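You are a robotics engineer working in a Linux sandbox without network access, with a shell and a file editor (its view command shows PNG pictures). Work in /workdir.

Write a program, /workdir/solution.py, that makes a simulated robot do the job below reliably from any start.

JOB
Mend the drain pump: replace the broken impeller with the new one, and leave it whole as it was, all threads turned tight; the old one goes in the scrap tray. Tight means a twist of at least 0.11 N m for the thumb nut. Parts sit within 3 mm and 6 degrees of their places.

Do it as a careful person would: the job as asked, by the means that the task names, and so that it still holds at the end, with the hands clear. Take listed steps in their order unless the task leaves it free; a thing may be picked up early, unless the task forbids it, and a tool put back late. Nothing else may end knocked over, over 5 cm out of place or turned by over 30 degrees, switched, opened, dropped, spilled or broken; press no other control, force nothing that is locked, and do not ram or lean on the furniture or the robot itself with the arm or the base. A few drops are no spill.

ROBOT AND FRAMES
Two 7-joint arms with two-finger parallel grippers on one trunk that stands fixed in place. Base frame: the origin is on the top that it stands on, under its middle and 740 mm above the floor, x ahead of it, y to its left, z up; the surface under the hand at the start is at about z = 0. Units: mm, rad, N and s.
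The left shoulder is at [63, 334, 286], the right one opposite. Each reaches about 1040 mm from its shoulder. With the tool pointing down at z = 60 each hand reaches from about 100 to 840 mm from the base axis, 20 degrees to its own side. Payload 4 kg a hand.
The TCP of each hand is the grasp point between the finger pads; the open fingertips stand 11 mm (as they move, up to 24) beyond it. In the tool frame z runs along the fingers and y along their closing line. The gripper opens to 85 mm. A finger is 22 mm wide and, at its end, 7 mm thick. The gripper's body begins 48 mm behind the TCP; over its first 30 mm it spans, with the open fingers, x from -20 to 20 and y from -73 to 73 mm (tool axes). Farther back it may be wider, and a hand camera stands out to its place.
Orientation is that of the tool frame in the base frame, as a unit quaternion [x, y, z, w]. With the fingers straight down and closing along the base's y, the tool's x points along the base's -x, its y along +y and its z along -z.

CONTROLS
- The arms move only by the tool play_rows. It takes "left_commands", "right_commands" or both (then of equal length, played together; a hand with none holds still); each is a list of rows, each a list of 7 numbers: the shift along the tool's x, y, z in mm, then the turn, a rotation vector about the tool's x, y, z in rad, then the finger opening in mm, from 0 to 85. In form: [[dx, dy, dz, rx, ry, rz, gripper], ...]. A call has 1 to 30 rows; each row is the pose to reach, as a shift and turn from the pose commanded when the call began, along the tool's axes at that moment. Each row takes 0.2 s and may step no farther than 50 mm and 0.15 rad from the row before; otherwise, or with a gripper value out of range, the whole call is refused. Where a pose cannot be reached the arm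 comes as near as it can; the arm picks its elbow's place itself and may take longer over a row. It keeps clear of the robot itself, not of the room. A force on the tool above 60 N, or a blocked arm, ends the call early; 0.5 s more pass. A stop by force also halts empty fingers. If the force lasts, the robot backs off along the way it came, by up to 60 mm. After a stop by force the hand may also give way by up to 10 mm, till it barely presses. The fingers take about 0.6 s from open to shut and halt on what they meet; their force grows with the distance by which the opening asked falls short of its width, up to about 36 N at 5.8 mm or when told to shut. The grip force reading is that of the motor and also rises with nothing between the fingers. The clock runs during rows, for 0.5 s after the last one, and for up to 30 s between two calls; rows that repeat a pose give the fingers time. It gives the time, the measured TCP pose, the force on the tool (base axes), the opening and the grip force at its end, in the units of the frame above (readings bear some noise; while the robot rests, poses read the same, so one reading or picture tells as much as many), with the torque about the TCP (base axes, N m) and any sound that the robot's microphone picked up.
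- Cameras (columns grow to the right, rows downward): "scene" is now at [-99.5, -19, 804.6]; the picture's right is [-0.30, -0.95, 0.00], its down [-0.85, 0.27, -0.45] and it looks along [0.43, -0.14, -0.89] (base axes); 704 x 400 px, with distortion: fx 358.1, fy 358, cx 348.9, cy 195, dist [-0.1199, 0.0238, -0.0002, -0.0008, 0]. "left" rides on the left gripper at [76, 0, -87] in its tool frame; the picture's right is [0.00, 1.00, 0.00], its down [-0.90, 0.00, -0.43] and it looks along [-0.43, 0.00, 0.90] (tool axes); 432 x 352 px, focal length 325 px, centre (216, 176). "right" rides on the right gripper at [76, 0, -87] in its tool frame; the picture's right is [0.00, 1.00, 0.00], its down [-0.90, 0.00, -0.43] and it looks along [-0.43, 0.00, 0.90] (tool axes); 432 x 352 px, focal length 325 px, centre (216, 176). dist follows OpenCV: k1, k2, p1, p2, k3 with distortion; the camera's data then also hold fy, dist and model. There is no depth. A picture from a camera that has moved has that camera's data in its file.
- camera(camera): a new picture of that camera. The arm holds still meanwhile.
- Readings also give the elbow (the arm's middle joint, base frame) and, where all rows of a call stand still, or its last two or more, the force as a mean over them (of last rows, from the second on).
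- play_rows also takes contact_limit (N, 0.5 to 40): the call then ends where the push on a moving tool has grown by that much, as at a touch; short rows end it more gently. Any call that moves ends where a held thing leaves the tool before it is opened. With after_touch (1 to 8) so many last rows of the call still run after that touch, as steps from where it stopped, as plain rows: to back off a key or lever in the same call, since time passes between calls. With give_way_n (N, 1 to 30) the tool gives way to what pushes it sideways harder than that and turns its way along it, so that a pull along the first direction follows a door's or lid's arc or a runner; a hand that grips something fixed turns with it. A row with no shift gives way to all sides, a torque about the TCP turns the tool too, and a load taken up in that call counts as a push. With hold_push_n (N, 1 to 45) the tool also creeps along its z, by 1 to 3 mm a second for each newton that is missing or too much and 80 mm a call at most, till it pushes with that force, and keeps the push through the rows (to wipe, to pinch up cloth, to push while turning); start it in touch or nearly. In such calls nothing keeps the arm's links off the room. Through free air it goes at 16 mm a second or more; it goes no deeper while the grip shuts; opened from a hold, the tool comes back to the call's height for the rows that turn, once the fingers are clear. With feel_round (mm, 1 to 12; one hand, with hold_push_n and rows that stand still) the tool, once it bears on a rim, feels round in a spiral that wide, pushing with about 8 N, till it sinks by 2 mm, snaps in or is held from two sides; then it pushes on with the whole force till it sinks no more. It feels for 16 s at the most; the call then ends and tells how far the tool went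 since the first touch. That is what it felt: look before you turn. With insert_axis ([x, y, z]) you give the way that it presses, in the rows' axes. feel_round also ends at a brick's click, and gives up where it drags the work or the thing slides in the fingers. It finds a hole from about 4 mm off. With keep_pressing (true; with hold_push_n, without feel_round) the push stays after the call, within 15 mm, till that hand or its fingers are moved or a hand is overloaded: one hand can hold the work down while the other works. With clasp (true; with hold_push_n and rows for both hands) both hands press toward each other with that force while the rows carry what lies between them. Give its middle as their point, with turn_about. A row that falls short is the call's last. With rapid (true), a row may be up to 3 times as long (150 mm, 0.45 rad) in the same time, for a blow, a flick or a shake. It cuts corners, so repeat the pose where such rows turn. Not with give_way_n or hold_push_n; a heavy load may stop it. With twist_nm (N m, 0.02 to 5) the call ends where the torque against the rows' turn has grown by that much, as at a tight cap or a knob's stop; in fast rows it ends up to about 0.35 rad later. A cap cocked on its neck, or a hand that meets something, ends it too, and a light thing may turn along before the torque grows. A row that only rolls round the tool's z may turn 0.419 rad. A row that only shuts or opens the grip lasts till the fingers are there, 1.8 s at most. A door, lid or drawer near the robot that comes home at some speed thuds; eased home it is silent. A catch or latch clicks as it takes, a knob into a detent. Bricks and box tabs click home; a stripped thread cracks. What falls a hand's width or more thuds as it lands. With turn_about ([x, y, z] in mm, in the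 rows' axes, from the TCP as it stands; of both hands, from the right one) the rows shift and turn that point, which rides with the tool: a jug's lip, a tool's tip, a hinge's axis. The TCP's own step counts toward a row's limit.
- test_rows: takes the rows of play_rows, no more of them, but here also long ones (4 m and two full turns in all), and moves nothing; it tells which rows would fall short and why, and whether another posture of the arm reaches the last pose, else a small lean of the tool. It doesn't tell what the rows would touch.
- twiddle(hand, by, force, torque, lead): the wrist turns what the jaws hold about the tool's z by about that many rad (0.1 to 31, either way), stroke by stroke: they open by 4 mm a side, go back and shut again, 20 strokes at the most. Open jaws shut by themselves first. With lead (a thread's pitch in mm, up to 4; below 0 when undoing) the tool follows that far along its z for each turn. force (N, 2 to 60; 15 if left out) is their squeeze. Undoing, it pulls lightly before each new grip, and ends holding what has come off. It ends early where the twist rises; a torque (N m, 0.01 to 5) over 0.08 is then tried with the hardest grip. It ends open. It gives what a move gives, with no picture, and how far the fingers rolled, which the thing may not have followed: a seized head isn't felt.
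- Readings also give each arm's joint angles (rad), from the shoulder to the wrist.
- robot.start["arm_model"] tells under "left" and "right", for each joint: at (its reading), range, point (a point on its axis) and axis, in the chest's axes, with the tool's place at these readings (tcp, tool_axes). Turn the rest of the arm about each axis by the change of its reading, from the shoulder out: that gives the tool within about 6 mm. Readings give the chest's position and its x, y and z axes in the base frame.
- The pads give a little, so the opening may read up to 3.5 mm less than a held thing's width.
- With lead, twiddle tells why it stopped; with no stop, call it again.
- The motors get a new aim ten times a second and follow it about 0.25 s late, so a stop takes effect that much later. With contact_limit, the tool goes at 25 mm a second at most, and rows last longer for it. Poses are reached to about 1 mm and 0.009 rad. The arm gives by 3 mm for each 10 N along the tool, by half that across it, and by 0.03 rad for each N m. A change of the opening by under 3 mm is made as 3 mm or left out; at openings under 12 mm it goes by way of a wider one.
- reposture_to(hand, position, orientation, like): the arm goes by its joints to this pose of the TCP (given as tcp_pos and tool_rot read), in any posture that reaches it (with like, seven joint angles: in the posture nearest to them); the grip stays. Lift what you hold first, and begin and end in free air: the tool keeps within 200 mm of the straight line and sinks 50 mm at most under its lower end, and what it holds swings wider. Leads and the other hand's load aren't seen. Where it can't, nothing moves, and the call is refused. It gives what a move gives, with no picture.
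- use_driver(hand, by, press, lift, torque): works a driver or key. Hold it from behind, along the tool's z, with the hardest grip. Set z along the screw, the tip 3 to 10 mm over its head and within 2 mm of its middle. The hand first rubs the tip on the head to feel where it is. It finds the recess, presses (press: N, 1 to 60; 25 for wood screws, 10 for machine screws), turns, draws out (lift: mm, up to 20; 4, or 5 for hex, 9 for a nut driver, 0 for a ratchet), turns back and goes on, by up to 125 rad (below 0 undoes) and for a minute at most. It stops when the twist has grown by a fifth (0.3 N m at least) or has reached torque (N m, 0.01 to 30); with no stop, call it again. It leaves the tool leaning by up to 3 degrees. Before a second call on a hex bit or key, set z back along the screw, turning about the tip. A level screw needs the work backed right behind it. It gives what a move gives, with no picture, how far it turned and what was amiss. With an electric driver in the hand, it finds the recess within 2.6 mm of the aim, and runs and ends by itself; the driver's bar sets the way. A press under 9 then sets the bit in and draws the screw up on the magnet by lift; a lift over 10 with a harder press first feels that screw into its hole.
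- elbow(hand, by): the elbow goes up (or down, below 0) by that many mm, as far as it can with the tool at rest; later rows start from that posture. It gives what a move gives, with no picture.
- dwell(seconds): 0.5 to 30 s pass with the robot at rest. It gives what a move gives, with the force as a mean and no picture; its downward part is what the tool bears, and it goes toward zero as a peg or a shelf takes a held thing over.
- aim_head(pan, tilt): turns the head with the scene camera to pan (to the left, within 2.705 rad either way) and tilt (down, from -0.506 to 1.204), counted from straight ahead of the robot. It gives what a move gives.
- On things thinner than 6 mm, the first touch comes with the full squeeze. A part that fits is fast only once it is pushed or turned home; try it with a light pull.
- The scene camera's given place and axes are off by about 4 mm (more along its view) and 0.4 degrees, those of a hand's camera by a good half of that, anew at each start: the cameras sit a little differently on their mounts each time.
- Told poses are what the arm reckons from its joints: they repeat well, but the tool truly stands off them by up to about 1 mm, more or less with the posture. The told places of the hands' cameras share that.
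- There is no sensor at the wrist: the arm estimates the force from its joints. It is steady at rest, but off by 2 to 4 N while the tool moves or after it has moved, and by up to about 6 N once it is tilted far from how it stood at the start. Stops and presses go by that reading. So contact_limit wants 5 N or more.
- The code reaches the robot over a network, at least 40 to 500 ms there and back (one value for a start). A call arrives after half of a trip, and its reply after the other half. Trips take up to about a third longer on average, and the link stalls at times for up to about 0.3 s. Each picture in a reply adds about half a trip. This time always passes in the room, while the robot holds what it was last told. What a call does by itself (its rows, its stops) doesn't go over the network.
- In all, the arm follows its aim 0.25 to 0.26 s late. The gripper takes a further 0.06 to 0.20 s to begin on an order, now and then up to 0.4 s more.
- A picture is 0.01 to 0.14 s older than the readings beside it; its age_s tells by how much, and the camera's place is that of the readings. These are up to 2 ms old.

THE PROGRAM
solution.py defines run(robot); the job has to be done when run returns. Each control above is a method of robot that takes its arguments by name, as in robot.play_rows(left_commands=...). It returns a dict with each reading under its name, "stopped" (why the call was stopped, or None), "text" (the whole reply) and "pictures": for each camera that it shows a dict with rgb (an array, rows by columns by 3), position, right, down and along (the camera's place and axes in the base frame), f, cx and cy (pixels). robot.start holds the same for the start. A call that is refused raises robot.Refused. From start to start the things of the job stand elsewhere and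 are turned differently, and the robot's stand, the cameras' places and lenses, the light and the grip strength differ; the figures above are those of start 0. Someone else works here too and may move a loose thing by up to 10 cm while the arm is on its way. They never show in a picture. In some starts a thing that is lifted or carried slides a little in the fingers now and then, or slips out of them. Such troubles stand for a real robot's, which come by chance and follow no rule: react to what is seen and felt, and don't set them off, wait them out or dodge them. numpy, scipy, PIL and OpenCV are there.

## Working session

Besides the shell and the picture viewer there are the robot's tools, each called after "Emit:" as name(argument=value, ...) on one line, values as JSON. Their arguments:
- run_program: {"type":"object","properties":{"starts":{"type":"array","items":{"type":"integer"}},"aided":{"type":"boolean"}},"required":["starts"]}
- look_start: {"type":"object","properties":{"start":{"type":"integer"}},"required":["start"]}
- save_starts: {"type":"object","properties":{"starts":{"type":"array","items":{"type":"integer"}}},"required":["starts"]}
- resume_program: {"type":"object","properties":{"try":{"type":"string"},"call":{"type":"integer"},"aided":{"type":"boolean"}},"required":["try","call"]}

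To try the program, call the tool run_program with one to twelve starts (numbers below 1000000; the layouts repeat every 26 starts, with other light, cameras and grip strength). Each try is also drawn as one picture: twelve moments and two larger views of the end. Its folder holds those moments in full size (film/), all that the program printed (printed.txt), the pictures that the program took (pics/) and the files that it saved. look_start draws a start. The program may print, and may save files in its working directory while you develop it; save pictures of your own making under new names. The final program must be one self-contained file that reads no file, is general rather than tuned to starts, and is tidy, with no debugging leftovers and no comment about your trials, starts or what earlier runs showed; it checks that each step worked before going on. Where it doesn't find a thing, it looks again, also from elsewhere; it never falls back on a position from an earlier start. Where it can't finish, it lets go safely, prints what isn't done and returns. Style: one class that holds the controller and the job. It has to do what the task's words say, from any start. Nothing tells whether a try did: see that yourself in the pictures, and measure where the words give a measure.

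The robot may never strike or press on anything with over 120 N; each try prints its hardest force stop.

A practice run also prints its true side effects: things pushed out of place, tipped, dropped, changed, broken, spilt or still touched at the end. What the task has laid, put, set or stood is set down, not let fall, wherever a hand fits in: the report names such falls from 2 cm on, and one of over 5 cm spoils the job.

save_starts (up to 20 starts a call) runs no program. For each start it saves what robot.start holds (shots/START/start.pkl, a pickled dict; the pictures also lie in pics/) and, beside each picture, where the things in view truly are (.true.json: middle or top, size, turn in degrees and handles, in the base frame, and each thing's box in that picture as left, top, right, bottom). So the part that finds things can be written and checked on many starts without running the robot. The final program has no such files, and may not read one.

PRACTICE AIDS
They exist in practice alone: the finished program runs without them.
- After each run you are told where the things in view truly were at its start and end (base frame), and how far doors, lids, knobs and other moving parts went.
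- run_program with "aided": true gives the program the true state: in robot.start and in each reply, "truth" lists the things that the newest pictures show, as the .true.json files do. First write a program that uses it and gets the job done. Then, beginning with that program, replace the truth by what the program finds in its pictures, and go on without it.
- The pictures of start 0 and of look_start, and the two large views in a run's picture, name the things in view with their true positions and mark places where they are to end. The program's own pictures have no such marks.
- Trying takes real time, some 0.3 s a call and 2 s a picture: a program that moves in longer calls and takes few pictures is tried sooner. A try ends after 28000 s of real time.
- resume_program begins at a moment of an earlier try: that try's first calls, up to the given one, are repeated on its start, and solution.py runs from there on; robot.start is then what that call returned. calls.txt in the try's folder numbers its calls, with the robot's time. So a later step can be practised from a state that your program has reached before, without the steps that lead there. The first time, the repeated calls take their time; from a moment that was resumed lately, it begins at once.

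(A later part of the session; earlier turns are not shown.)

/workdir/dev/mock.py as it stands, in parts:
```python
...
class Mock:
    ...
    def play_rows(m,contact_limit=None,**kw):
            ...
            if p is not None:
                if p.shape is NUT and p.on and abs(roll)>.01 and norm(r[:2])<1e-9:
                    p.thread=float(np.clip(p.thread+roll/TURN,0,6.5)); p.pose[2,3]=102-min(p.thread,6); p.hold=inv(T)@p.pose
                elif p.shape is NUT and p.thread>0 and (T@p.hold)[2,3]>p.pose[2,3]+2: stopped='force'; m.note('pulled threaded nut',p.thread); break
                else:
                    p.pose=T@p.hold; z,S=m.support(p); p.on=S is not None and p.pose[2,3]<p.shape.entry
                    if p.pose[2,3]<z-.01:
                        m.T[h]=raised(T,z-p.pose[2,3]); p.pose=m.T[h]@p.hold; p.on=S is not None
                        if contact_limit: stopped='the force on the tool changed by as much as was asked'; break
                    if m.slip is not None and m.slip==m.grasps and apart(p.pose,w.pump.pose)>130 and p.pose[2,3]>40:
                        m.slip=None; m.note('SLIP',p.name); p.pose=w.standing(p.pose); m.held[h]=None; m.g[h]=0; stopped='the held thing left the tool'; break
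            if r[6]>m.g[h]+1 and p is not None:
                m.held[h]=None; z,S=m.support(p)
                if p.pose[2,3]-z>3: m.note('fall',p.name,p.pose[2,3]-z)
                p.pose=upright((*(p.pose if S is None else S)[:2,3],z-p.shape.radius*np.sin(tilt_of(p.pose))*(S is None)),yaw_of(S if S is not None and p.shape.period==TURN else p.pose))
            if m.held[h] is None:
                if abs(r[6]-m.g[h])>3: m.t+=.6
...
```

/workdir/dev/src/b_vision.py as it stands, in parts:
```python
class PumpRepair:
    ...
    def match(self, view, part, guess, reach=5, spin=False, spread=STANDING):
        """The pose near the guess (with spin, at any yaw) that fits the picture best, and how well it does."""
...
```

```bash
cd /workdir; sed -E 's/q3,7 //; s/ +/ /g; s/the force on the tool changed by as much as was asked/FORCE/; s/stopped in row ([0-9]+) \((left|right) hand\): /r\1 /; s/; the commanded.*//' runs/018_start7/log.txt | cut -c1-200 | sed -n '1,215p'
```

```text
> get_ready t0 real 0
 rec pump True (162.2 -3.5 -0.0 y-0.3 t0.0) 0.11 0.59 0.18
 > stow right t0 real 20
 #1 t10 repo r (409.6 49.1 518.3 y-70.2 t32.7) F [-1.4 -1.3 0.1] Mz-0.03 w85.2 0.0 1.2 
 #2 t14 repo r (346.2 -18.8 788.7 y-132.4 t65.7) F [-1.0 -1.7 -0.9] Mz0.22 w85.2 -0.0 0.0 
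 #3 t16 repo r (98.3 -205.7 1064.9 y-107.7 t68.8) F [ 1.3 -2.0 -0.8] Mz0.27 w85.2 0.0 0.0 
 > stow left t16 real 41
 #4 t20 repo l (480.1 489.3 454.4 y-52.0 t21.6) F [ 0.7 -0.7 0.0] Mz-0.04 w85.2 0.3 -1.8 
 #5 t24 repo l (496.1 497.4 615.1 y-115.6 t43.3) F [-0.1 1.2 0.1] Mz-0.15 w85.2 0.2 -0.9 
 #6 t27 repo l (457.5 474.4 788.1 y-160.1 t65.3) F [1.4 1.9 0.2] Mz-0.20 w85.2 0.0 0.0 
 #7 t29 repo l (431.7 309.3 869.0 y176.8 t76.9) F [ 1.9 0.8 -0.4] Mz-0.09 w85.2 0.0 0.0 
 #8 t31 repo l (333.3 193.9 944.3 y153.7 t88.2) F [ 3.4 1.5 -1.5] Mz-0.46 w85.2 0.0 0.0 
 #9 t33 repo l (204.8 158.2 1010.0 y130.3 t80.2) F [1.6 1.3 1.2] Mz-0.45 w85.2 0.0 0.0 
 #10 t35 repo l (98.5 205.1 1064.9 y107.1 t68.9) F [1.6 0.1 0.8] Mz-0.38 w85.2 0.0 0.0 
 #12 camera scene
 #14 camera scene
 #16 camera scene
 #18 camera scene
 #19 t48 repo l (184.3 -75.3 787.7 y107.0 t65.6) F [ 1.0 0.6 -2.1] Mz-0.08 w85.2 -0.0 0.0 
 #20 t51 repo l (156.7 13.9 418.9 y107.0 t0.2) F [ 0.7 -1.9 0.4] Mz0.01 w85.2 -0.1 0.0 
 > calibrate t51 real 88
 #22 t53 play l n5 (162.8 -3.7 259.6 y105.0 t0.2) F [ 0.0 -1.9 1.3] Mz0.09 w85.2 -0.1 0.0 
 go_over = (162.2 -3.5 260.0 y105.0 t0.0) 
 #23 camera left
 rec pump True (160.9 -4.5 -0.0 y-0.2 t0.0) true (160.0 0.0 0.0 y-0.0 t0.0) 0.75
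 #25 t58 play l n20 (160.8 -5.1 189.9 y-15.2 t0.5) F [ 0.2 -0.3 0.0] Mz0.19 w85.2 -0.4 2.0 
 go_over = (160.9 -4.5 190.0 y-15.0 t0.0) 
 #26 camera left
 rec pump True (156.3 2.2 -0.0 y-0.2 t0.0) true (160.0 0.0 0.0 y-0.0 t0.0) 0.75
 #28 t64 play l n18 (159.3 -1.5 190.4 y108.7 t0.2) F [ 0.6 0.0 -0.9] Mz0.08 w85.2 0.0 -0.0 
 #29 t68 play l n17 (156.2 1.5 189.1 y-135.0 t0.1) F [ 1.1 -1.5 2.3] Mz0.11 w85.2 0.4 -1.9 
 go_over = (156.3 2.2 190.0 y-135.0 t0.0) 
 #30 camera left
 rec pump True (164.3 3.3 -0.0 y-0.2 t0.0) true (160.0 0.0 0.0 y-0.0 t0.0) 0.73
 #32 t73 play l n18 (164.5 2.5 190.5 y105.1 t0.3) F [ 1.4 -1.6 1.1] Mz-0.02 w85.2 0.0 0.1 
 go_over = (164.3 3.3 190.0 y105.0 t0.0) 
 #33 camera left
 rec pump True (161.1 -4.2 -0.0 y-0.1 t0.0) true (160.0 0.0 0.0 y-0.0 t0.0) 0.75
 lens [ 0.1 3.4 -2.0] [-3.9 -3.3 -1.5] (160.6 0.4 -0.0 y-0.1 t0.0) tray (129.0 176.0 0.0 y-0.0 t0.0) new (27.0 146.0 0.0 y-0.0 t0.0) leaf (493.0 57.6 5.0 y-0.3 t0.0) 9
> remove thumb nut 1 t73 real 121
 #35 t76 play l n3 (210.1 0.8 179.4 y119.7 t0.4) F [-0.2 0.8 0.2] Mz0.08 w31.2 0.1 -0.0 
 go_over = (210.6 0.3 124.3 y119.9 t0.0) 
 #36 camera left
 rec pump True (160.4 0.7 -0.0 y-0.1 t0.0) true (160.0 0.0 0.0 y-0.0 t0.0) 0.72
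 #37 t79 play l n8 cl8 (210.4 -0.3 124.3 y119.6 t0.2) F [ 1.9 -0.2 -1.7] Mz0.08 w31.2 0.1 -0.0 
 #38 t80 play l n1 cl8 (210.5 0.8 124.3 y120.2 t0.2) F [1.3 0.3 1.1] Mz0.07 w31.2 0.1 -0.0 
 reach_for = True 
 > spin -45.87 t80 real 130
 free_rolls = [-2.21,2.40] 
 #41 t88 play l n20 (210.8 0.1 125.5 y-114.7 t0.1) F [-0.4 -1.1 1.0] Mz0.12 w27.6 1.4 -1.4 
 #42 t96 play l n26 (210.2 0.1 126.4 y-114.5 t0.4) F [ 0.7 -1.4 0.2] Mz0.05 w28.0 1.3 -1.4 
 #43 t105 play l n26 (210.5 0.7 126.9 y-114.7 t0.3) F [ 1.2 -0.1 -0.2] Mz0.02 w28.0 1.2 -1.5 
 #44 t115 play l n26 (210.5 0.3 127.4 y-114.7 t0.3) F [-1.5 -1.2 0.6] Mz0.02 w27.6 1.3 -1.4 
 #45 t124 play l n26 (210.3 -0.3 128.0 y-114.7 t0.4) F [ 1.3 -2.3 1.1] Mz0.07 w28.0 1.4 -1.4 
 #46 t133 play l n26 (210.1 0.2 128.4 y-114.8 t0.4) F [ 0.2 -3.4 1.5] Mz0.03 w28.0 1.3 -1.4 
 #47 t141 play l n26 (210.0 -0.2 130.4 y-114.7 t0.1) F [-0.9 -1.0 1.8] Mz0.00 w27.6 1.3 -1.4 
 #48 t150 play l n26 (210.3 0.4 130.6 y-114.9 t0.5) F [-0.4 -1.8 1.3] Mz0.05 w27.6 1.4 -1.4 
 #49 t159 play l n26 (210.3 0.4 131.1 y-114.6 t0.2) F [ 1.0 -3.5 0.6] Mz0.09 w28.0 1.4 -1.4 
 #50 t168 play l n26 (210.2 0.5 131.5 y-114.9 t0.3) F [ 0.3 -1.8 0.3] Mz0.00 w28.0 1.3 -1.4 
 #51 t170 play l n6 (210.2 0.9 131.3 y113.7 t0.4) F [-0.2 -0.2 2.4] Mz0.02 w28.0 -0.5 -0.3 
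 #52 camera left
 rec pump True (162.5 0.3 -0.0 y0.2 t0.0) true (162.0 0.0 0.0 y-0.0 t0.0) 0.62
 #53 t172 play l n1 (210.8 0.6 132.0 y114.1 t0.4) F [ 0.9 -0.7 3.3] Mz0.01 w20.8 -0.5 -0.3 
 take = True 
 #54 t173 play l n4 cl7 (209.3 0.8 146.1 y113.6 t0.5) F [-0.4 0.3 0.1] Mz-0.19 w20.8 -0.5 -0.2 
 #55 camera left
 rec pump True (162.5 0.1 -0.0 y0.1 t0.0) true (162.0 0.0 0.0 y-0.0 t0.0) 0.69
 #56 t175 play l n1 (209.2 0.5 168.2 y113.6 t0.4) F [-0.8 -1.8 -0.7] Mz-0.01 w20.8 -0.5 -0.2 
> lay thumb nut 1 t175 real 368
 #58 t178 play l n6 (302.9 71.0 84.6 y128.7 t0.3) F [ 0.3 -0.9 2.2] Mz0.09 w20.8 -0.3 -0.2 
 go_over = (303.0 71.0 29.7 y128.7 t0.4) 
 #59 camera left
 hold thumb nut 1 (0.4 0.0 29.7 y113.4 t0.4) at (303.5 70.7 54.4 y15.2 t0.2) true (303.0 70.0 55.0 y91.0 t0.0) 0.53 0.56 0.55 0.53
 looks_bare = True 
 #60 t182 play l n15 cl5 (302.0 71.3 29.7 y128.7 t0.3) F [ 1.4 -0.5 5.5] Mz0.13 w20.8 -0.2 -0.3 
 lower = -0.56 
 > put thumb nut 1 table t182 real 382
 #61 t184 play l n6 (301.9 70.8 83.3 y128.7 t0.4) F [ 0.1 -0.7 1.5] Mz-0.11 w30.8 -0.3 -0.2 
> remove thumb nut 2 t184 real 384
 #63 t187 play l n7 (140.9 46.6 179.4 y105.0 t0.3) F [ 0.3 -0.8 -0.1] Mz0.02 w30.8 -0.6 -0.2 
 go_over = (141.3 45.4 124.3 y105.1 t0.0) 
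 #64 camera left
 rec pump True (162.1 0.2 -0.0 y0.2 t0.0) true (162.0 0.0 0.0 y-0.0 t0.0) 0.76
 #65 t190 play l n8 cl8 (140.5 44.8 124.6 y105.1 t0.5) F [ 0.9 -0.9 2.3] Mz0.10 w30.8 -0.5 -0.3 
 reach_for = True 
 > spin -45.87 t190 real 391
 free_rolls = [-2.33,2.28] 
 #68 t198 play l n20 (140.5 44.2 125.2 y-122.8 t0.5) F [-1.3 -0.2 0.1] Mz0.01 w28.0 1.5 -1.2 
 #69 t207 play l n26 (140.2 44.1 125.8 y-122.8 t0.3) F [-0.4 -1.9 1.7] Mz0.05 w27.6 1.4 -1.4 
 #70 t215 play l n26 (140.8 44.2 127.0 y-122.8 t0.5) F [ 1.3 -3.8 2.9] Mz0.03 w28.0 1.5 -1.3 
 #71 t224 play l n26 (139.9 44.3 127.4 y-122.8 t0.5) F [-0.2 -1.2 3.4] Mz-0.05 w28.0 1.5 -1.3 
 #72 t234 play l n26 (140.4 44.4 127.9 y-123.0 t0.5) F [ 1.4 -0.5 0.4] Mz0.09 w28.0 1.5 -1.2 
 #73 t242 play l n26 (140.6 43.8 129.0 y-122.9 t0.4) F [ 1.1 -1.5 -1.1] Mz0.07 w27.6 1.4 -1.3 
 #74 t251 play l n26 (141.0 43.7 129.9 y-122.8 t0.6) F [-0.1 -2.4 0.0] Mz-0.10 w28.0 1.5 -1.3 
 #75 t260 play l n26 (140.6 44.7 130.5 y-122.8 t0.5) F [ 1.8 -1.0 2.0] Mz-0.01 w27.6 1.6 -1.2 
 #76 t269 play l n26 (140.8 44.6 131.0 y-122.8 t0.4) F [ 0.7 -0.5 -0.2] Mz0.01 w28.0 1.5 -1.3 
 #77 t278 play l n26 (140.0 44.6 131.4 y-122.9 t0.3) F [ 0.3 -0.7 0.4] Mz-0.02 w28.0 1.5 -1.3 
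 #78 t280 play l n6 (140.5 44.4 131.7 y105.7 t0.2) F [ 1.4 -2.1 0.5] Mz0.05 w28.0 -0.2 -0.1 
 #79 camera left
 rec pump True (161.8 0.2 -0.0 y0.4 t0.0) true (162.0 0.0 0.0 y1.0 t0.0) 0.73
 #80 t282 play l n1 (140.2 44.6 131.5 y106.0 t0.1) F [ 1.5 -1.9 0.7] Mz0.05 w20.8 -0.2 -0.1 
 take = True 
 #81 t283 play l n4 cl7 (140.9 44.2 146.8 y105.5 t0.1) F [ 1.0 -2.8 0.5] Mz-0.02 w20.8 -0.2 -0.1 
 #82 camera left
 rec pump True (161.9 0.2 -0.0 y0.4 t0.0) true (162.0 0.0 0.0 y1.0 t0.0) 0.74
 #83 t285 play l n1 (140.2 44.7 169.4 y105.5 t0.1) F [ 1.5 -1.0 -0.8] Mz-0.12 w20.8 -0.2 -0.1 
> lay thumb nut 2 t285 real 626
 #85 t288 play l n8 (282.0 154.9 83.2 y135.7 t0.2) F [ 0.9 -0.7 0.7] Mz0.12 w20.8 0.0 0.1 
 go_over = (282.0 155.0 29.4 y135.7 t0.2) 
 #86 camera left
 hold thumb nut 2 (-1.4 -0.1 29.4 y105.6 t0.6) at (281.4 156.1 53.8 y30.1 t0.6) true (281.0 155.0 54.0 y124.0 t0.0) 0.53 0.55 0.55 0.53
 looks_bare = True 
 #87 t293 play l n15 cl5 (282.2 154.7 29.7 y135.6 t0.3) F [ 1.7 -2.4 2.5] Mz0.08 w20.8 -0.0 0.1 STOP r15 FORCE; the 
 lower = 0.17 
 > put thumb nut 2 table t293 real 645
 #88 t295 play l n6 (282.2 154.0 85.2 y135.7 t0.3) F [ 0.0 -1.9 0.6] Mz-0.03 w30.8 0.0 0.1 
> remove thumb nut 3 t295 real 648
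 #90 t299 play l n10 (142.0 -44.9 179.5 y105.5 t0.3) F [-0.5 -2.3 2.5] Mz0.02 w30.8 -0.3 -0.2 
 go_over = (141.0 -45.3 124.3 y105.4 t0.0) 
 #91 camera left
 rec pump True (162.0 0.2 -0.0 y0.4 t0.0) true (162.0 0.0 0.0 y1.0 t0.0) 0.69
 #92 t303 play l n8 cl8 (139.3 -45.3 124.7 y105.2 t0.2) F [-0.6 -1.2 1.6] Mz0.08 w30.8 -0.3 -0.2 
 #93 t304 play l n1 cl8 (141.6 -45.3 125.0 y105.3 t0.2) F [-0.2 -1.4 1.9] Mz0.05 w30.8 -0.3 -0.2 
 reach_for = True 
 > spin -45.87 t304 real 661
 free_rolls = [-2.26,2.36] 
 #96 t312 play l n20 (141.0 -45.6 126.1 y-126.7 t0.4) F [ 1.4 -0.4 0.8] Mz0.01 w28.0 1.2 -1.5 
 #97 t321 play l n26 (141.6 -45.3 126.6 y-126.6 t0.1) F [-0.2 -0.8 0.5] Mz-0.15 w28.0 1.3 -1.4 
 #98 t330 play l n26 (141.3 -45.0 127.0 y-126.6 t0.0) F [ 0.4 -1.8 -0.1] Mz-0.07 w27.6 1.3 -1.4 
 #99 t340 play l n26 (141.5 -45.6 128.4 y-126.6 t0.1) F [ 0.3 -0.2 -0.3] Mz0.03 w28.0 1.2 -1.5 
 #100 t349 play l n26 (141.9 -45.4 128.9 y-126.8 t0.3) F [ 0.2 -2.1 -0.7] Mz-0.05 w28.0 1.3 -1.4 
 #101 t358 play l n26 (141.3 -45.6 129.4 y-126.9 t0.3) F [-1.3 -1.0 0.8] Mz-0.06 w27.6 1.3 -1.4 
 #102 t367 play l n26 (141.4 -45.7 130.0 y-126.6 t0.0) F [ 0.3 -0.4 1.2] Mz0.00 w28.0 1.2 -1.5 
 #103 t376 play l n26 (141.4 -44.9 130.7 y-126.6 t0.0) F [-0.1 -1.2 0.4] Mz0.13 w28.0 1.3 -1.4 
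 #104 t386 play l n26 (141.2 -45.6 131.2 y-126.8 t0.3) F [ 0.5 -0.3 -0.5] Mz0.08 w27.6 1.3 -1.4 
 #105 t394 play l n26 (141.7 -45.1 132.6 y-126.7 t0.3) F [ 0.9 -3.1 2.2] Mz-0.04 w28.0 1.3 -1.4 
 #106 t397 play l n6 (141.4 -45.2 132.8 y101.9 t0.3) F [-0.7 0.0 0.4] Mz-0.02 w28.0 -0.5 -0.3 
 #107 camera left
 rec pump True (162.7 -0.4 -0.0 y0.6 t0.0) true (162.0 0.0 0.0 y1.0 t0.0) 0.62
 #108 t399 play l n1 (141.4 -45.3 132.9 y101.8 t0.1) F [ 0.7 0.0 -0.2] Mz-0.01 w20.8 -0.5 -0.3 
 take = True 
 #109 t400 play l n4 cl7 (141.4 -45.5 147.3 y101.8 t0.1) F [-0.2 -0.2 0.5] Mz-0.09 w20.8 -0.5 -0.3 
 #110 camera left
 rec pump True (162.5 -0.4 -0.0 y0.6 t0.0) true (162.0 0.0 0.0 y1.0 t0.0) 0.70
 #111 t402 play l n1 (141.1 -44.9 169.9 y101.8 t0.1) F [-0.1 0.2 -0.8] Mz-0.08 w20.8 -0.5 -0.2 
> lay thumb nut 3 t402 real 944
 #113 t404 play l n6 (156.7 -160.3 84.1 y102.3 t0.2) F [-0.5 -1.0 0.0] Mz0.09 w20.8 -0.4 -0.3 
 go_over = (156.0 -160.0 30.2 y101.9 t0.3) 
 #114 camera left
 hold thumb nut 3 (0.3 0.0 30.2 y101.9 t0.7) at (157.2 -160.1 54.0 y0.4 t0.6) true (157.0 -160.0 54.0 y89.0 t0.0) 0.54 0.55 0.55 0.53
 looks_bare = True 
 #115 t409 play l n15 cl5 (155.8 -160.0 30.9 y101.8 t0.3) F [ 1.5 -1.2 1.3] Mz0.04 w20.8 -0.4 -0.3 STOP r15 FORCE; the 
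 lower = 0.68 
 > put thumb nut 3 table t409 real 957
 #116 t411 play l n6 (155.3 -159.9 86.4 y101.8 t0.3) F [0.8 0.5 0.8] Mz-0.08 w30.8 -0.4 -0.3 
> remove inlet cover t411 real 960
 #118 t414 play l n7 (161.2 -1.1 185.3 y105.4 t0.2) F [ 2.2 -1.1 1.2] Mz-0.06 w45.6 -0.5 -0.2 
 go_over = (162.5 -0.4 130.2 y105.6 t0.0) 
 #119 camera left
 rec pump True (162.5 -0.1 -0.0 y0.7 t0.0) true (162.0 0.0 0.0 y1.0 t0.0) 0.73
 #120 t417 play l n8 cl8 (162.4 -0.1 130.5 y105.9 t0.2) F [-0.5 -0.6 2.6] Mz0.17 w45.6 -0.4 -0.2 
 reach_for = True 
 #121 t418 play l n1 (162.5 -0.2 130.3 y105.9 t0.2) F [-0.5 -0.8 2.7] Mz0.13 w28.8 -0.4 -0.2 
 take = True 
 #122 t420 play l n7 cl7 (162.8 0.3 157.1 y105.9 t0.2) F [ 0.5 -0.1 0.5] Mz-0.16 w28.8 -0.5 -0.2 
 #123 camera left
 rec pump True (162.5 0.0 0.0 y0.6 t0.0) true (162.0 0.0 0.0 y1.0 t0.0) 0.67
 #124 t422 play l n1 (162.5 0.4 180.1 y105.9 t0.2) F [-0.7 -1.7 0.6] Mz-0.17 w28.8 -0.5 -0.2 
> lay inlet cover t422 real 975
 #126 t426 play l n8 (281.8 -160.7 94.1 y120.3 t0.2) F [ 1.5 -0.6 -0.1] Mz0.01 w28.8 -0.3 -0.3 
 go_over = (282.2 -160.6 40.1 y120.2 t0.2) 
 #127 camera left
 hold inlet cover (-0.2 0.1 40.1 y105.2 t0.4) at (281.7 -160.4 53.8 y15.1 t0.4) true (281.1 -160.7 53.0 y15.0 t0.0) 0.66 0.67 0.67 0.44
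 looks_bare = True 
 #128 t430 play l n15 cl5 (282.3 -160.5 40.6 y120.3 t0.2) F [-0.5 -0.2 1.6] Mz0.12 w28.8 -0.3 -0.3 STOP r15 FORCE; the 
 lower = -0.10 
 > put inlet cover table t430 real 994
 #129 t432 play l n6 (282.1 -160.4 95.9 y120.3 t0.2) F [ 0.8 -1.8 -0.6] Mz-0.14 w46.0 -0.3 -0.3 
> remove pump chamber t432 real 997
 #131 t435 play l n7 (161.8 -0.2 156.2 y135.5 t0.5) F [0.9 0.3 1.8] Mz-0.07 w68.0 -0.3 -0.7 
 go_over = (162.5 0.0 101.3 y135.6 t0.0) 
 #132 camera left
 rec pump True (162.6 0.0 -0.0 y0.6 t0.0) true (162.0 0.0 0.0 y1.0 t0.0) 0.72
 #133 t438 play l n8 cl8 (161.4 0.3 102.2 y135.6 t0.6) F [ 0.8 -0.4 2.3] Mz0.14 w68.0 -0.3 -0.7 
 reach_for = True 
 #134 t440 play l n1 (161.5 0.5 102.0 y135.6 t0.5) F [ 0.6 -0.1 3.0] Mz0.13 w52.0 -0.3 -0.7 
 take = True 
 #135 t444 play l n14 cl7 (161.5 0.4 157.9 y135.6 t0.5) F [-2.0 -1.1 -1.1] Mz-0.05 w52.0 -0.3 -0.6 
 #136 camera left
 rec pump True (162.7 0.3 -0.0 y0.6 t0.0) true (162.0 0.0 0.0 y1.0 t0.0) 0.73
 #137 t445 play l n1 (161.3 0.2 179.2 y135.5 t0.5) F [ 0.8 -2.3 -2.3] Mz-0.05 w52.0 -0.3 -0.6 
> lay pump chamber t445 real 1023
 #139 t449 play l n8 (28.7 -161.3 95.3 y105.1 t0.4) F [-0.7 -2.1 -0.9] Mz-0.02 w52.0 -0.4 -0.6 
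 go_over = (29.9 -160.0 39.5 y105.0 t0.6) 
 #140 camera left
 hold pump chamber (1.2 0.0 39.5 y134.9 t0.5) at (30.0 -162.2 55.3 y-29.8 t0.0) true (29.0 -162.0 55.0 y-30.0 t0.0) 0.62 0.62 0.62 0.62
 looks_bare = True 
 #141 t453 play l n15 cl5 (29.6 -160.7 39.7 y105.2 t0.6) F [-0.9 -1.4 1.5] Mz0.20 w52.0 -0.4 -0.6 STOP r15 FORCE; the 
 lower = -0.30 
 > put pump chamber table t453 real 1045
 #142 t456 play l n6 (30.3 -160.7 95.4 y105.2 t0.6) F [-0.5 -0.3 1.4] Mz0.05 w68.4 -0.4 -0.6 
> remove broken impeller t456 real 1048
 #144 t458 play l n9 (162.1 0.5 142.2 y120.4 t0.2) F [ 1.1 -0.7 2.3] Mz0.20 w54.4 -0.4 -0.4 
 go_over = (162.7 0.3 87.5 y120.6 t0.0) 
 #145 camera left
 rec pump True (162.5 -0.1 -0.0 y0.6 t0.0) true (162.0 0.0 0.0 y1.0 t0.0) 0.69
 #146 t462 play l n8 cl8 (162.0 -0.7 87.3 y120.3 t0.2) F [ 0.7 -0.2 1.3] Mz0.24 w54.4 -0.3 -0.5 
 reach_for = True 
 #147 t464 play l n1 (162.2 -0.6 88.0 y120.3 t0.1) F [1.4 0.0 3.2] Mz0.21 w40.0 -0.3 -0.5 
 take = True 
 > wiggle 0.55 -18.00 12 t464 real 1060
 #148 t467 play l n12 (162.1 -0.7 91.0 y120.7 t0.1) F [ 1.0 -0.3 -0.8] Mz-0.01 w40.0 -0.3 -0.4 
 #149 t470 play l n12 (162.0 -0.8 93.8 y120.4 t0.4) F [ 0.9 -1.1 1.7] Mz0.01 w40.0 -0.2 -0.4 
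 #150 t473 play l n12 (162.0 -0.6 96.6 y120.5 t0.3) F [-0.1 -1.0 0.2] Mz-0.04 w40.0 -0.2 -0.4 
 #151 t476 play l n12 (162.0 -0.4 99.9 y120.5 t0.1) F [-1.3 -0.8 0.2] Mz-0.07 w40.0 -0.2 -0.4 
```

```bash
cd /workdir; cat > dev/lg.sh <<'EOF'
#!/bin/bash
# usage: lg.sh run_start [from_call to_call] ; env Q=1 hides calls
sed -E 's/q3,7 //; s/ +/ /g; s/the force on the tool changed by as much as was asked/FORCE/; s/stopped in row ([0-9]+) \((left|right) hand\): /r\1 /; s/; the.*//; s/ -?0.0 (y[-0-9.]+) t0.0\)/ \1)/g; s/ t0\.[0-9]\)/)/g; s/ real [0-9]+//; s/ play [lr] / /; s/\[ /[/; s/ Mz[-0-9.]+//; s/ -?[0-9]\.[0-9] -?[0-9]\.[0-9] *$//; s/thumb //g; s/ True / /' runs/$1/log.txt | awk -v a=${2:-0} -v b=${3:-9999} '{ if (match($0,/^ #[0-9]+/)) n=substr($0,3,RLENGTH-2)+0; if (n>=a && n<=b) print }' | grep -v -E "camera (left|right|scene)|go_over = \(|reach_for = *$|take = *$|looks_bare = *$" | if [ -n "$Q" ]; then grep -v -E "^ #[0-9]+ t[0-9]+ (n|repo)[^S]*$"; else cat; fi | cut -c1-${W:-190}
EOF
dev/lg.sh 018_start7 152 400
```

```text
 #152 t480 n12 (162.4 -0.3 103.5 y120.4) F [-1.8 0.4 1.5] w40.0
 #153 t483 n12 (162.3 -0.8 106.2 y120.4) F [-0.2 -1.9 1.1] w40.0
 #154 t485 n9 cl7 (161.8 -0.3 140.1 y120.3) F [0.0 -2.5 1.1] w40.0
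 rec pump (162.6 0.1 y0.6) true (162.0 0.0 y1.0) 0.78
 #156 t487 n1 (162.2 -0.2 162.4 y120.3) F [-1.1 -1.3 0.2] w40.0
> discard broken impeller t487
 #158 t490 n8 (175.8 162.4 134.9 y164.8 t22.4) F [0.9 -0.1 2.8] w40.0
 hold broken impeller (0.2 -0.0 23.0 y119.7) at (167.8 165.1 113.3 y43.2 t22.4) true (170.0 164.0 102.0 y43.0) 0.45 0.48 0.50 0.51
 rec scrap tray (124.0 173.8 y6.2) true (124.0 174.0 y6.0) 0.81
 #160 t492 n2 (153.3 168.3 84.6 y171.0 t21.9) F [0.3 -1.9 1.7] w40.0
 #161 t496 n15 cl5 (134.1 172.1 33.4 y170.7 t22.2) F [-0.9 -1.0 0.5] w40.0 -0.1 -0.2 STOP r15 FORCE
 lower = -0.13 
 > put broken impeller tray t496
 #162 t498 n6 (154.8 168.5 83.9 y170.7 t22.1) F [1.4 -0.3 1.7] w48.0
> pick new impeller t498
 #164 t501 n9 (35.5 129.3 79.9 y120.0 t14.8) F [0.4 -1.9 0.0] w54.0
 rec new impeller (22.3 151.9 y2.6) true (22.0 151.0 y63.0) 0.52
 #166 t505 n8 cl8 (24.6 148.1 26.5 y122.6 t15.3) F [0.4 -1.4 1.8] w54.0
 #167 t506 n1 (24.7 148.0 26.8 y122.6 t15.3) F [0.6 -1.1 1.9] w40.0
 #168 t507 n2 (32.6 136.3 80.2 y122.6 t15.3) F [-0.4 -1.1 -0.4] w40.0
> install new impeller t507
 > lay new impeller t507
 #170 t512 n14 (362.2 368.7 77.7 y-165.2 t15.4) F [0.3 -1.6 1.9] w40.0
 hold new impeller (3.0 -0.1 25.6 y120.9 t15.1) at (358.7 368.1 52.3 y74.8) true (358.0 367.0 52.0 y135.0) 0.52 0.57 0.56 0.57
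 #172 t516 n15 cl5 (349.9 365.6 26.7 y-165.1 t15.2) F [-0.3 0.6 1.7] w40.0 0.2 0.2 STOP r15 FORCE
 lower = 1.02 
 > put new impeller table t516
 #173 t518 n6 (363.4 369.2 80.2 y-165.1 t15.1) F [1.7 -1.0 0.0] w54.0
> pick new impeller t518
 #175 t520 n3 (346.4 365.0 78.0 y-165.1) F [-0.3 -1.3 -0.2] w54.0
 rec new impeller (346.1 364.7 y75.0) true (346.0 364.0 y135.0) 0.56
 #177 t524 n8 cl8 (345.0 363.9 23.2 y-164.9) F [0.3 0.2 0.9] w54.0
 #178 t525 n1 (345.6 364.2 23.9 y-164.9) F [0.9 0.3 0.2] w40.0
 #179 t527 n2 (346.0 364.1 79.4 y-164.9) F [1.6 0.1 -0.2] w40.0
> install new impeller t527
 #181 t531 n14 (161.1 -0.2 162.1 y120.8) F [1.2 -0.4 1.5] w40.0
 hold new impeller (0.3 -0.0 23.2 y120.3) at (162.0 -0.2 138.6 y0.6) true (161.0 0.0 138.0 y61.0) 0.50 0.52 0.52 0.52
 rec pump (162.6 0.3 y0.6) true (162.0 0.0 y1.0) 0.80
 #183 t534 n7 cl8 (161.6 0.3 110.6 y120.8) F [1.3 -1.7 1.6] w40.0
 rec pump (162.7 0.0 y0.6) true (162.0 0.0 y1.0) 0.76
 hold new impeller (0.3 -0.0 23.2 y120.3) at (162.6 -0.2 87.2 y0.5) true (162.0 0.0 86.0 y61.0) 0.55 0.56 0.56 0.55
 #185 t536 n3 (161.5 0.8 104.1 y120.8) F [1.2 -1.6 3.3] w40.0
 #186 t539 n6 cl6 (161.7 -0.2 87.6 y120.8) F [0.8 -0.8 1.9] w40.0 -0.2 -0.4 STOP r6 FORCE
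 lower = 0.20 
 #187 t540 n2 cl16 (161.7 -0.1 87.6 y120.8) F [0.3 -0.7 1.5] w40.0 -0.2 -0.4 STOP r2 FORCE
 lower = 0.20 
 > put new impeller pump t540
 #188 t543 n6 (161.2 0.1 142.7 y120.8) F [1.6 0.9 -0.5] w54.0
> inspect new impeller t543
 rec pump (162.8 -0.0 y0.7) true (162.0 0.0 y1.0) 0.73
 rise_of = -0.44 0.60
 inspect = -0.44 
> pick pump chamber t543
 #191 t546 n9 (30.7 -161.8 94.1 y105.3) F [-0.8 0.1 1.2] w68.0
 rec pump chamber (30.5 -161.1 y-29.7) true (30.0 -161.0 y-30.0) 0.68
 #193 t550 n8 cl8 (29.9 -161.7 39.6 y105.3) F [-1.0 -1.2 2.3] w68.0
 #194 t552 n1 (30.0 -161.6 39.6 y105.3) F [-1.7 -1.3 1.7] w52.0
 #195 t553 n2 (29.6 -161.8 95.4 y105.3) F [-0.4 0.4 1.1] w52.0
> install pump chamber t553
 #197 t556 n8 (162.1 0.6 178.2 y135.6) F [0.3 -0.1 0.1] w52.0
 hold pump chamber (-0.5 -0.1 39.1 y135.0) at (162.2 0.7 138.4 y0.6) true (161.0 1.0 138.0 y1.0) 0.61 0.62 0.62 0.62
 rec pump (162.6 0.1 y0.5) true (162.0 0.0 y1.0) 0.74
 #199 t558 n3 cl8 (162.4 0.1 156.2 y135.5) F [-0.5 -1.5 2.9] w52.0
 rec pump (162.5 0.3 y0.5) true (162.0 0.0 y1.0) 0.78
 hold pump chamber (-0.5 -0.1 39.1 y134.9) at (162.6 0.5 116.8 y0.6) true (162.0 0.0 116.0 y1.0) 0.61 0.61 0.61 0.61
 #201 t560 n2 (162.2 0.5 150.1 y135.4) F [-0.5 0.3 0.9] w52.0
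 #202 t564 n14 cl6 (161.9 -0.8 101.7 y135.5) F [1.0 0.4 1.7] w52.0 -0.2 -0.6 STOP r14 FORCE
 lower = 0.35 
 > put pump chamber pump t564
 #203 t566 n6 (161.9 -0.2 157.0 y135.5) F [0.5 0.3 -0.6] w68.4
> inspect pump chamber t566
 rec pump (162.4 -0.1 y0.6) true (162.0 0.0 y1.0) 0.73
 rise_of = 0.04 0.73
 inspect = 0.04 
> pick inlet cover t566
 #206 t570 n7 (282.3 -160.3 94.7 y119.9) F [2.9 -1.8 -0.1] w46.4
 rec inlet cover (282.7 -160.3 y15.0) true (282.1 -160.7 y15.0) 0.70
 #208 t573 n8 cl8 (283.0 -159.7 40.7 y120.5) F [-0.9 -1.1 0.8] w46.4
 #209 t574 n1 cl8 (281.7 -160.7 41.3 y119.9) F [-0.5 -1.2 -0.1] w46.4
 #210 t576 n1 (281.8 -160.7 41.2 y120.0) F [-0.9 -1.0 0.1] w28.8
 #211 t578 n2 (281.4 -161.2 95.7 y120.0) F [0.0 0.7 -0.2] w28.8
> install inlet cover t578
 #213 t582 n8 (162.2 -0.0 180.1 y105.3) F [1.6 0.5 0.8] w28.8
 hold inlet cover (-0.3 0.2 40.5 y104.9) at (162.4 0.1 139.3 y0.4) true (162.6 -0.3 138.0 y1.0) 0.73 0.74 0.74 0.74
 rec pump (162.6 0.3 y0.6) true (162.0 0.0 y1.0) 0.69
 #215 t584 n3 cl8 (162.6 0.1 157.7 y105.3) F [-0.4 -1.3 0.9] w28.8
 rec pump (162.8 -0.0 y0.5) true (162.0 0.0 y1.0) 0.69
 hold inlet cover (-0.3 0.2 40.5 y104.8) at (163.2 0.3 117.0 y0.5) true (162.6 -0.3 116.0 y1.0) 0.74 0.75 0.75 0.50
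 #217 t586 n3 (161.8 -0.4 151.2 y105.4) F [0.5 0.4 -1.2] w28.8
 #218 t588 n6 cl6 (162.3 0.3 131.1 y105.4) F [-1.8 0.3 2.5] w28.8 -0.3 -0.2 STOP r6 FORCE
 lower = 0.36 
 > put inlet cover pump t588
 #219 t590 n6 (160.9 0.4 185.9 y105.4) F [-0.8 -1.9 0.6] w46.0
> inspect inlet cover t590
 rec pump (162.7 0.4 y0.6) true (162.0 0.0 y1.0) 0.73
 rise_of = 0.56 0.74
 inspect = 0.56 
> pick nut 3 t590
 #222 t594 n7 (156.5 -159.1 82.7 y104.9) F [-2.2 -1.1 1.1] w31.2
 rec nut 3 (156.2 -160.0 y-0.3) true (156.0 -161.0 y89.0) 0.58
 #224 t597 n8 cl8 (155.8 -160.4 27.8 y104.9) F [0.1 -0.9 0.4] w31.2
 #225 t599 n1 (155.9 -160.5 28.8 y104.9) F [-1.4 -1.2 2.4] w20.4
 #226 t600 n2 (156.3 -159.9 83.4 y104.9) F [-0.8 -1.9 -0.8] w20.4
> install nut 3 t600
 #228 t603 n6 (141.2 -45.5 166.2 y105.8) F [1.4 -2.3 -0.2] w20.4
 hold nut 3 (0.1 -0.0 27.9 y105.1) at (141.6 -45.5 137.7 y0.7) true (141.0 -46.0 137.0 y90.0) 0.53 0.53 0.50 0.48
 rec pump (162.6 -0.0 y0.7) true (162.0 0.0 y1.0) 0.67
 #230 t605 n3 cl8 (141.6 -45.8 144.8 y105.9) F [-0.6 -1.6 2.1] w20.4
 rec pump (162.8 0.0 y0.6) true (162.0 0.0 y1.0) 0.69
 hold nut 3 (0.1 0.0 27.9 y104.9) at (142.1 -45.6 116.7 y1.0) true (142.0 -46.0 116.0 y90.0) 0.45 0.49 0.49 0.50
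 #232 t607 n3 (141.8 -46.0 139.5 y105.4) F [0.7 -1.1 1.8] w20.4
 #233 t608 n4 cl6 (141.8 -46.1 130.5 y105.4) F [-0.9 -2.3 2.8] w20.4 -0.3 -0.3 STOP r4 FORCE
 lower = 0.41 
 #234 t610 n1 (141.8 -46.0 130.5 y105.4) F [-1.0 -2.4 2.1] w27.6
 > spin 35.81 t610
 free_rolls = [-2.25,2.36] 
 #237 t618 n19 (141.4 -45.3 130.3 y-22.3) F [2.6 -0.3 1.2] w28.0
 #238 t627 n24 (141.5 -46.0 129.5 y-22.1) F [1.5 -1.1 0.2] w27.6
 #239 t636 n24 (141.6 -45.8 128.3 y-22.4) F [0.7 0.7 3.0] w28.0
 #240 t645 n24 (142.1 -45.2 127.9 y-22.1) F [-0.3 -2.0 1.0] w27.6
 #241 t653 n24 (141.4 -45.8 126.9 y-22.3) F [-0.7 -2.2 -0.2] w28.0
 #242 t662 n24 (141.4 -45.9 126.4 y-22.3) F [-0.8 -1.7 1.4] w28.0
 #243 t670 n24 (141.7 -45.6 125.8 y-22.3) F [-0.4 0.1 2.0] w28.0
 #244 t679 n24 (141.4 -45.8 124.5 y-22.1) F [0.8 0.2 -0.2] w28.0
 #245 t681 n6 (140.9 -45.8 124.6 y106.0) F [1.0 -1.6 0.9] w28.0
 > put nut 3 pump t681
 #246 t683 n6 (141.5 -45.9 180.6 y106.1) F [-0.3 -0.3 -0.6] w30.8
> inspect nut 3 t683
 rec pump (162.8 -0.0 y0.4) true (162.0 0.0 y1.0) 0.70
 rise_of = 0.79 0.56
 inspect = 0.79 
> pick nut 2 t683
 #249 t687 n10 (282.0 157.3 84.1 y149.8) F [1.3 1.0 2.4] w30.8
 rec nut 2 (281.7 155.8 y30.0) true (281.0 155.0 y124.0) 0.51
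 #251 t691 n8 cl8 (280.2 155.8 28.6 y150.1) F [-0.4 -0.4 1.0] w30.8
 #252 t692 n1 cl8 (281.6 155.2 28.4 y150.1) F [-0.8 -0.6 0.3] w30.8
 #253 t693 n1 (281.2 155.2 28.5 y150.0) F [0.4 -1.7 2.3] w21.2
 #254 t695 n2 (281.4 156.2 83.6 y150.0) F [0.1 -0.5 0.0] w21.2
> install nut 2 t695
 #256 t698 n10 (141.4 44.8 166.6 y105.4) F [-1.7 -0.6 2.4] w21.2
 hold nut 2 (-0.9 -0.1 28.3 y119.7) at (141.0 46.1 137.9 y-14.3 t1.0) true (141.0 45.0 138.0 y79.0) 0.51 0.51 0.52 0.49
 rec pump (162.5 0.4 y0.5) true (162.0 0.0 y1.0) 0.76
 #258 t700 n3 cl8 (140.9 44.5 144.9 y105.4) F [-1.2 -2.2 -0.8] w21.2
 rec pump (162.6 0.2 y0.5) true (162.0 0.0 y1.0) 0.73
 hold nut 2 (-0.9 -0.1 28.3 y119.9 t1.0) at (141.4 45.5 116.6 y-14.6) true (141.0 45.0 117.0 y79.0) 0.43 0.44 0.43 0.45
 #260 t702 n2 (141.0 44.4 140.1 y105.5) F [-1.8 -1.6 0.7] w21.2
 #261 t704 n4 cl6 (140.6 45.0 130.5 y105.5) F [1.7 -1.2 -0.4] w21.2 0.2 0.1 STOP r4 FORCE
 lower = 0.22 
 #262 t705 n1 (140.9 43.9 130.5 y105.4) F [1.1 0.9 0.2] w28.0
 > spin 35.81 t705
 free_rolls = [-2.32,2.30] 
 #265 t712 n19 (140.4 44.3 129.7 y-18.6) F [-1.2 -0.1 0.0] w28.0
 #266 t720 n24 (140.9 44.1 129.0 y-18.5) F [-0.1 -0.9 -0.6] w28.0
 #267 t728 n24 (140.8 44.0 128.0 y-18.6) F [0.6 -2.2 0.9] w28.0
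 #268 t736 n24 (140.3 43.9 127.7 y-18.5) F [-2.8 -0.2 0.7] w27.6
 #269 t745 n24 (140.9 43.3 127.2 y-18.5) F [0.6 -1.4 0.8] w28.0
 #270 t752 n24 (140.7 44.0 126.3 y-18.4) F [0.0 -1.7 0.2] w27.6
 #271 t761 n24 (141.0 44.1 125.1 y-18.5) F [-0.5 -1.5 0.5] w28.0
 #272 t768 n24 (140.5 43.8 124.8 y-18.6) F [0.5 -0.4 0.4] w27.6
 #273 t771 n6 (140.3 43.8 124.5 y110.1) F [1.2 0.0 -0.3] w27.6
 > put nut 2 pump t771
 #274 t773 n6 (140.4 44.5 180.5 y109.9) F [0.2 -2.6 0.1] w30.8
> inspect nut 2 t773
 rec pump (160.9 1.9 y0.6) true (161.0 1.0 y1.0) 0.74
 rise_of = -0.10 0.57
 inspect = -0.10 
> pick nut 1 t773
 #277 t776 n7 (302.3 71.3 83.2 y135.0) F [0.8 -1.4 1.3] w30.8
 rec nut 1 (303.0 71.5 y15.6) true (302.0 71.0 y90.0) 0.54
 #279 t779 n8 cl8 (302.2 72.0 28.7 y135.3) F [0.8 -1.4 0.3] w30.8
 #280 t781 n1 (302.3 71.7 28.8 y135.3) F [0.1 -1.4 0.0] w0.0
 #281 t783 n6 (301.6 71.5 84.0 y135.3) F [-0.3 0.0 -0.1] w30.8
 take = False 
> pick nut 1 t783
 #283 t785 n1 (303.2 71.6 82.7 y136.0) F [1.1 -0.4 0.6] w30.8
 rec nut 1 (374.4 140.5 y-0.3) true (374.0 140.0 y91.0) 0.03 0.54
 reach_for = False 
> pick nut 1 t785
 #286 t788 n7 (363.4 141.0 83.3 y179.7 t7.9) F [0.1 -1.3 0.4] w30.8
 rec nut 1 (374.1 140.4 y-0.4) true (374.0 140.0 y91.0) 0.52
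 #288 t791 n8 cl8 (371.6 140.2 27.8 y179.6 t7.9) F [-1.3 -2.7 1.3] w30.8
 #289 t793 n1 (371.5 140.1 28.0 y179.5 t8.0) F [1.3 -1.6 0.0] w21.2
 #290 t794 n2 (363.8 139.9 82.9 y179.4 t8.0) F [-0.5 -0.9 0.6] w21.2
> install nut 1 t794
 > lay nut 1 t794
 #292 t796 n5 (294.0 137.9 81.7 y149.8 t7.9) F [-0.9 0.3 1.0] w21.2
 hold nut 1 (-1.8 -0.0 27.8 y-180.0 t8.1) at (296.5 137.3 53.5 y-30.2) true (296.0 137.0 54.0 y61.0) 0.52 0.53 0.52 0.52
 #294 t801 n15 cl5 (299.8 135.5 28.0 y150.1 t7.9) F [1.1 -0.5 1.9] w21.2 0.1 0.1 STOP r15 FORCE
 lower = -0.27 
 > put nut 1 table t801
 #295 t804 n6 (293.1 139.1 82.4 y150.1 t7.9) F [0.3 -1.1 0.4] w31.2
> pick nut 1 t804
 #297 t805 n2 (301.7 135.3 83.8 y149.8) F [-0.5 -0.8 0.3] w31.2
 rec nut 1 (302.1 135.0 y-30.0) true (302.0 134.0 y61.0) 0.52
 #299 t808 n8 cl8 (301.7 134.4 28.0 y149.9) F [0.4 -0.1 -0.5] w31.2
 #300 t810 n1 cl8 (300.5 134.1 29.3 y150.5) F [1.4 -0.9 1.2] w31.2
 #301 t811 n1 (300.5 134.2 29.2 y150.5) F [1.6 -0.7 1.3] w21.2
 #302 t812 n2 (300.7 134.5 84.6 y150.5) F [-0.8 -0.5 2.2] w21.2
> install nut 1 t812
 #304 t815 n7 (208.8 3.4 166.4 y121.0) F [0.3 -0.3 1.3] w21.2
 hold nut 1 (0.7 0.1 29.0 y-179.4) at (209.7 2.9 137.5 y-59.5) true (209.0 2.0 137.0 y32.0) 0.51 0.52 0.50 0.49
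 rec pump (161.5 2.0 y0.7) true (161.0 1.0 y1.0) 0.68
 #306 t818 n3 cl8 (211.0 2.8 146.0 y121.0) F [0.2 -2.3 0.9] w21.2
 rec pump (161.8 1.8 y0.5) true (161.0 1.0 y1.0) 0.65
 hold nut 1 (0.7 0.1 29.0 y-179.4) at (212.1 2.9 116.6 y-59.6) true (212.0 2.0 117.0 y32.0) 0.45 0.45 0.45 0.44
 #308 t819 n2 (211.0 2.0 140.7 y121.0) F [-0.1 -1.6 0.6] w21.2
 #309 t821 n4 cl6 (210.5 2.4 131.2 y121.5) F [-1.1 -0.9 0.4] w21.2 0.2 -0.0 STOP r4 FORCE
 lower = -0.17 
 #310 t822 n1 (210.6 2.4 131.1 y121.5) F [-1.1 -1.0 0.0] w28.0
 > spin 35.81 t822
 free_rolls = [-2.18,2.43] 
 #313 t830 n19 (210.5 3.4 130.5 y-10.0) F [-1.1 -2.3 2.1] w28.0
 #314 t839 n24 (209.2 2.6 129.4 y-9.9) F [-0.1 -0.1 0.6] w27.6
 #315 t848 n24 (210.1 3.1 129.0 y-10.1) F [-0.3 -0.5 2.7] w27.6
 #316 t857 n24 (209.9 2.4 127.9 y-10.1) F [1.5 -0.6 1.0] w28.0
 #317 t866 n24 (209.9 2.7 127.5 y-10.0) F [-0.3 -0.8 0.4] w28.0
 #318 t874 n24 (210.1 2.3 127.3 y-10.1) F [0.4 0.2 1.1] w28.0
 #319 t883 n24 (209.5 2.5 126.6 y-10.0) F [-0.2 -1.8 1.4] w27.6
 #320 t891 n24 (210.0 2.8 125.8 y-10.1) F [0.0 -0.5 0.4] w28.0
 #321 t894 n6 (209.1 2.3 125.8 y118.4) F [0.4 -0.2 1.6] w28.0
 > put nut 1 pump t894
 #322 t896 n6 (209.0 2.4 181.1 y118.3) F [-2.1 -0.9 1.6] w31.2
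> inspect nut 1 t896
 rec pump (162.7 1.7 y0.2) true (162.0 1.0 y-0.0) 0.73
 rise_of = 0.64 0.56
 inspect = 0.64 
> tighten nut 3 t896
 #325 t898 n3 (141.0 -43.1 178.9 y105.3) F [-1.1 -1.1 0.4] w31.2
 rec pump (162.5 1.4 y0.2) true (162.0 1.0 y-0.0) 0.71
 #327 t902 n8 cl8 (141.0 -44.3 124.4 y105.2) F [0.7 0.4 1.8] w31.2
 free_rolls = [-2.26,2.35] 
 #330 t904 n1 (141.1 -44.4 124.8 y105.2) F [0.7 0.4 1.9] w28.0
 #331 t912 twid l (140.7 -44.1 124.4 y-9.6) F [-1.9 -2.7 -0.9] w31.6 -0.7 1.5 fingers rolled: 2.007 | strokes: 2
 free_rolls = [-4.26,0.35] 
 #334 t914 n5 (140.9 -44.3 124.6 y85.1) F [-0.3 -2.4 -0.9] w27.6
 #335 t929 twid l (141.0 -43.9 124.5 y50.4) F [0.3 -1.8 -0.9] w31.6 0.3 1.1 STOP the twist at the wrist rose to the torque asked for fingers rolled: 0.977 | strokes: 2
 #336 t931 n6 (140.8 -44.4 180.3 y50.4) F [-1.0 -2.7 0.5] w31.6
 tighten = 2.98 
> tighten nut 2 t931
 #338 t934 n6 (140.4 47.3 178.9 y90.0) F [-1.4 -0.7 1.8] w31.6
 rec pump (162.3 1.0 y0.2) true (162.0 1.0 y-0.0) 0.76
 #340 t937 n8 cl8 (141.2 46.2 125.1 y90.4) F [0.5 -2.0 0.4] w31.6
 #341 t938 n1 cl8 (139.9 46.3 124.7 y90.3) F [0.4 -1.6 1.2] w31.6
 free_rolls = [-2.58,2.04] 
 #344 t940 n1 (139.8 46.3 124.7 y90.0) F [0.2 -0.6 1.7] w27.6
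 #345 t959 twid l (140.3 46.3 124.1 y38.0) F [-2.0 -1.7 -0.8] w32.0 0.1 1.2 STOP the twist at the wrist rose to the torque asked for fingers rolled: 1.868 | strokes: 3
 #346 t961 n6 (140.1 46.7 179.3 y38.0) F [-0.6 -0.6 0.9] w32.0
 tighten = 1.87 
> tighten nut 1 t961
 #348 t963 n4 (212.7 1.2 179.6 y60.5) F [-0.6 -1.3 1.6] w32.0
 rec pump (162.3 1.4 y-0.1) true (162.0 1.0 y-0.0) 0.75
 #350 t966 n8 cl8 (211.8 1.8 124.4 y59.9) F [0.0 -2.8 1.5] w32.0
 #351 t967 n1 cl8 (213.2 0.2 124.3 y59.9) F [-0.8 -1.2 1.3] w32.0
 free_rolls = [-3.27,1.34] 
 #354 t969 n2 (213.0 0.4 124.8 y97.5) F [-0.5 -2.0 1.8] w28.0
 #355 t977 twid l (211.3 1.2 124.5 y-17.1) F [-0.2 -0.7 -0.8] w31.6 -0.3 2.1 fingers rolled: 2.007 | strokes: 2
 free_rolls = [-4.61,0.00] 
 #358 t980 n5 (210.9 0.8 124.7 y97.5) F [1.1 -0.6 -0.2] w27.6
 #359 t994 twid l (212.1 1.6 124.2 y84.0) F [1.3 -1.6 1.1] w31.6 1.0 1.2 STOP the twist at the wrist rose to the torque asked for fingers rolled: 0.82 | strokes: 2
 #360 t996 n6 (212.7 1.7 179.1 y84.0) F [-1.5 -0.5 0.4] w31.6
 tighten = 2.83 
> tighten nut 3 t996
 #362 t998 n3 (140.8 -44.8 179.0 y75.0) F [-2.6 -0.3 0.4] w31.6
 rec pump (162.8 1.0 y-0.0) true (162.0 1.0 y-0.0) 0.74
 #364 t1002 n8 cl8 (141.4 -44.1 124.5 y75.0) F [-0.2 -1.4 2.2] w31.6
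 free_rolls = [-2.78,1.83] 
 #367 t1004 n1 (141.5 -44.5 125.0 y84.7) F [-0.7 -2.7 0.8] w27.6
 #368 t1025 twid l (141.3 -44.3 124.4 y20.9) F [1.1 -0.4 1.6] w32.0 0.6 1.8 STOP the twist at the wrist rose to the torque asked for fingers rolled: 0.995 | strokes: 4
 #369 t1027 n6 (141.2 -44.2 179.9 y20.9) F [-2.0 -1.2 0.7] w32.0
 tighten = 0.99 
> tighten nut 2 t1027
 #371 t1029 n3 (141.3 46.8 179.4 y30.3) F [-0.1 0.4 2.2] w32.0
 rec pump (162.5 0.8 y0.0) true (162.0 1.0 y-0.0) 0.72
 #373 t1032 n8 cl8 (141.1 46.5 124.0 y30.1) F [-2.1 0.3 2.5] w32.0
 free_rolls = [-3.62,0.99] 
 #376 t1034 n3 (141.3 46.3 124.9 y87.9) F [0.8 -1.0 -0.1] w28.0
 #377 t1046 twid l (141.1 46.7 124.4 y71.5) F [-0.2 1.2 1.0] w31.6 1.3 1.4 STOP the twist at the wrist rose to the torque asked for fingers rolled: 0.035 | strokes: 2
 #378 t1048 n6 (141.0 46.8 179.4 y71.4) F [-0.6 -0.7 0.7] w31.6
 tighten = 0.04 
> tighten nut 1 t1048
 #380 t1050 n3 (213.2 1.5 178.9 y90.6) F [-2.5 0.9 1.6] w31.6
 rec pump (162.9 1.2 y-0.1) true (162.0 1.0 y-0.0) 0.73
 #382 t1053 n8 cl8 (212.7 1.3 125.4 y89.5) F [-0.8 -0.4 2.5] w31.6
 #383 t1054 n1 cl8 (212.9 2.1 124.2 y90.0) F [0.0 -1.0 1.4] w31.6
 free_rolls = [-2.75,1.87] 
 #386 t1056 n1 (212.9 2.1 124.1 y97.7) F [-0.6 -0.6 3.3] w27.6
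 #387 t1068 twid l (212.1 1.8 124.1 y93.4) F [0.1 -2.6 1.3] w32.0 1.2 1.2 STOP the twist at the wrist rose to the torque asked for fingers rolled: 0.035 | strokes: 2
 #388 t1070 n6 (212.2 2.0 179.6 y93.4) F [-2.6 -3.7 0.1] w32.0
 tighten = 0.04 
> withdraw t1070
 #389 t1072 n2 cl15 (212.1 1.7 220.5 y93.4) F [-1.4 0.1 -0.2] w32.0
END t1072 calls 389 pics 65
```

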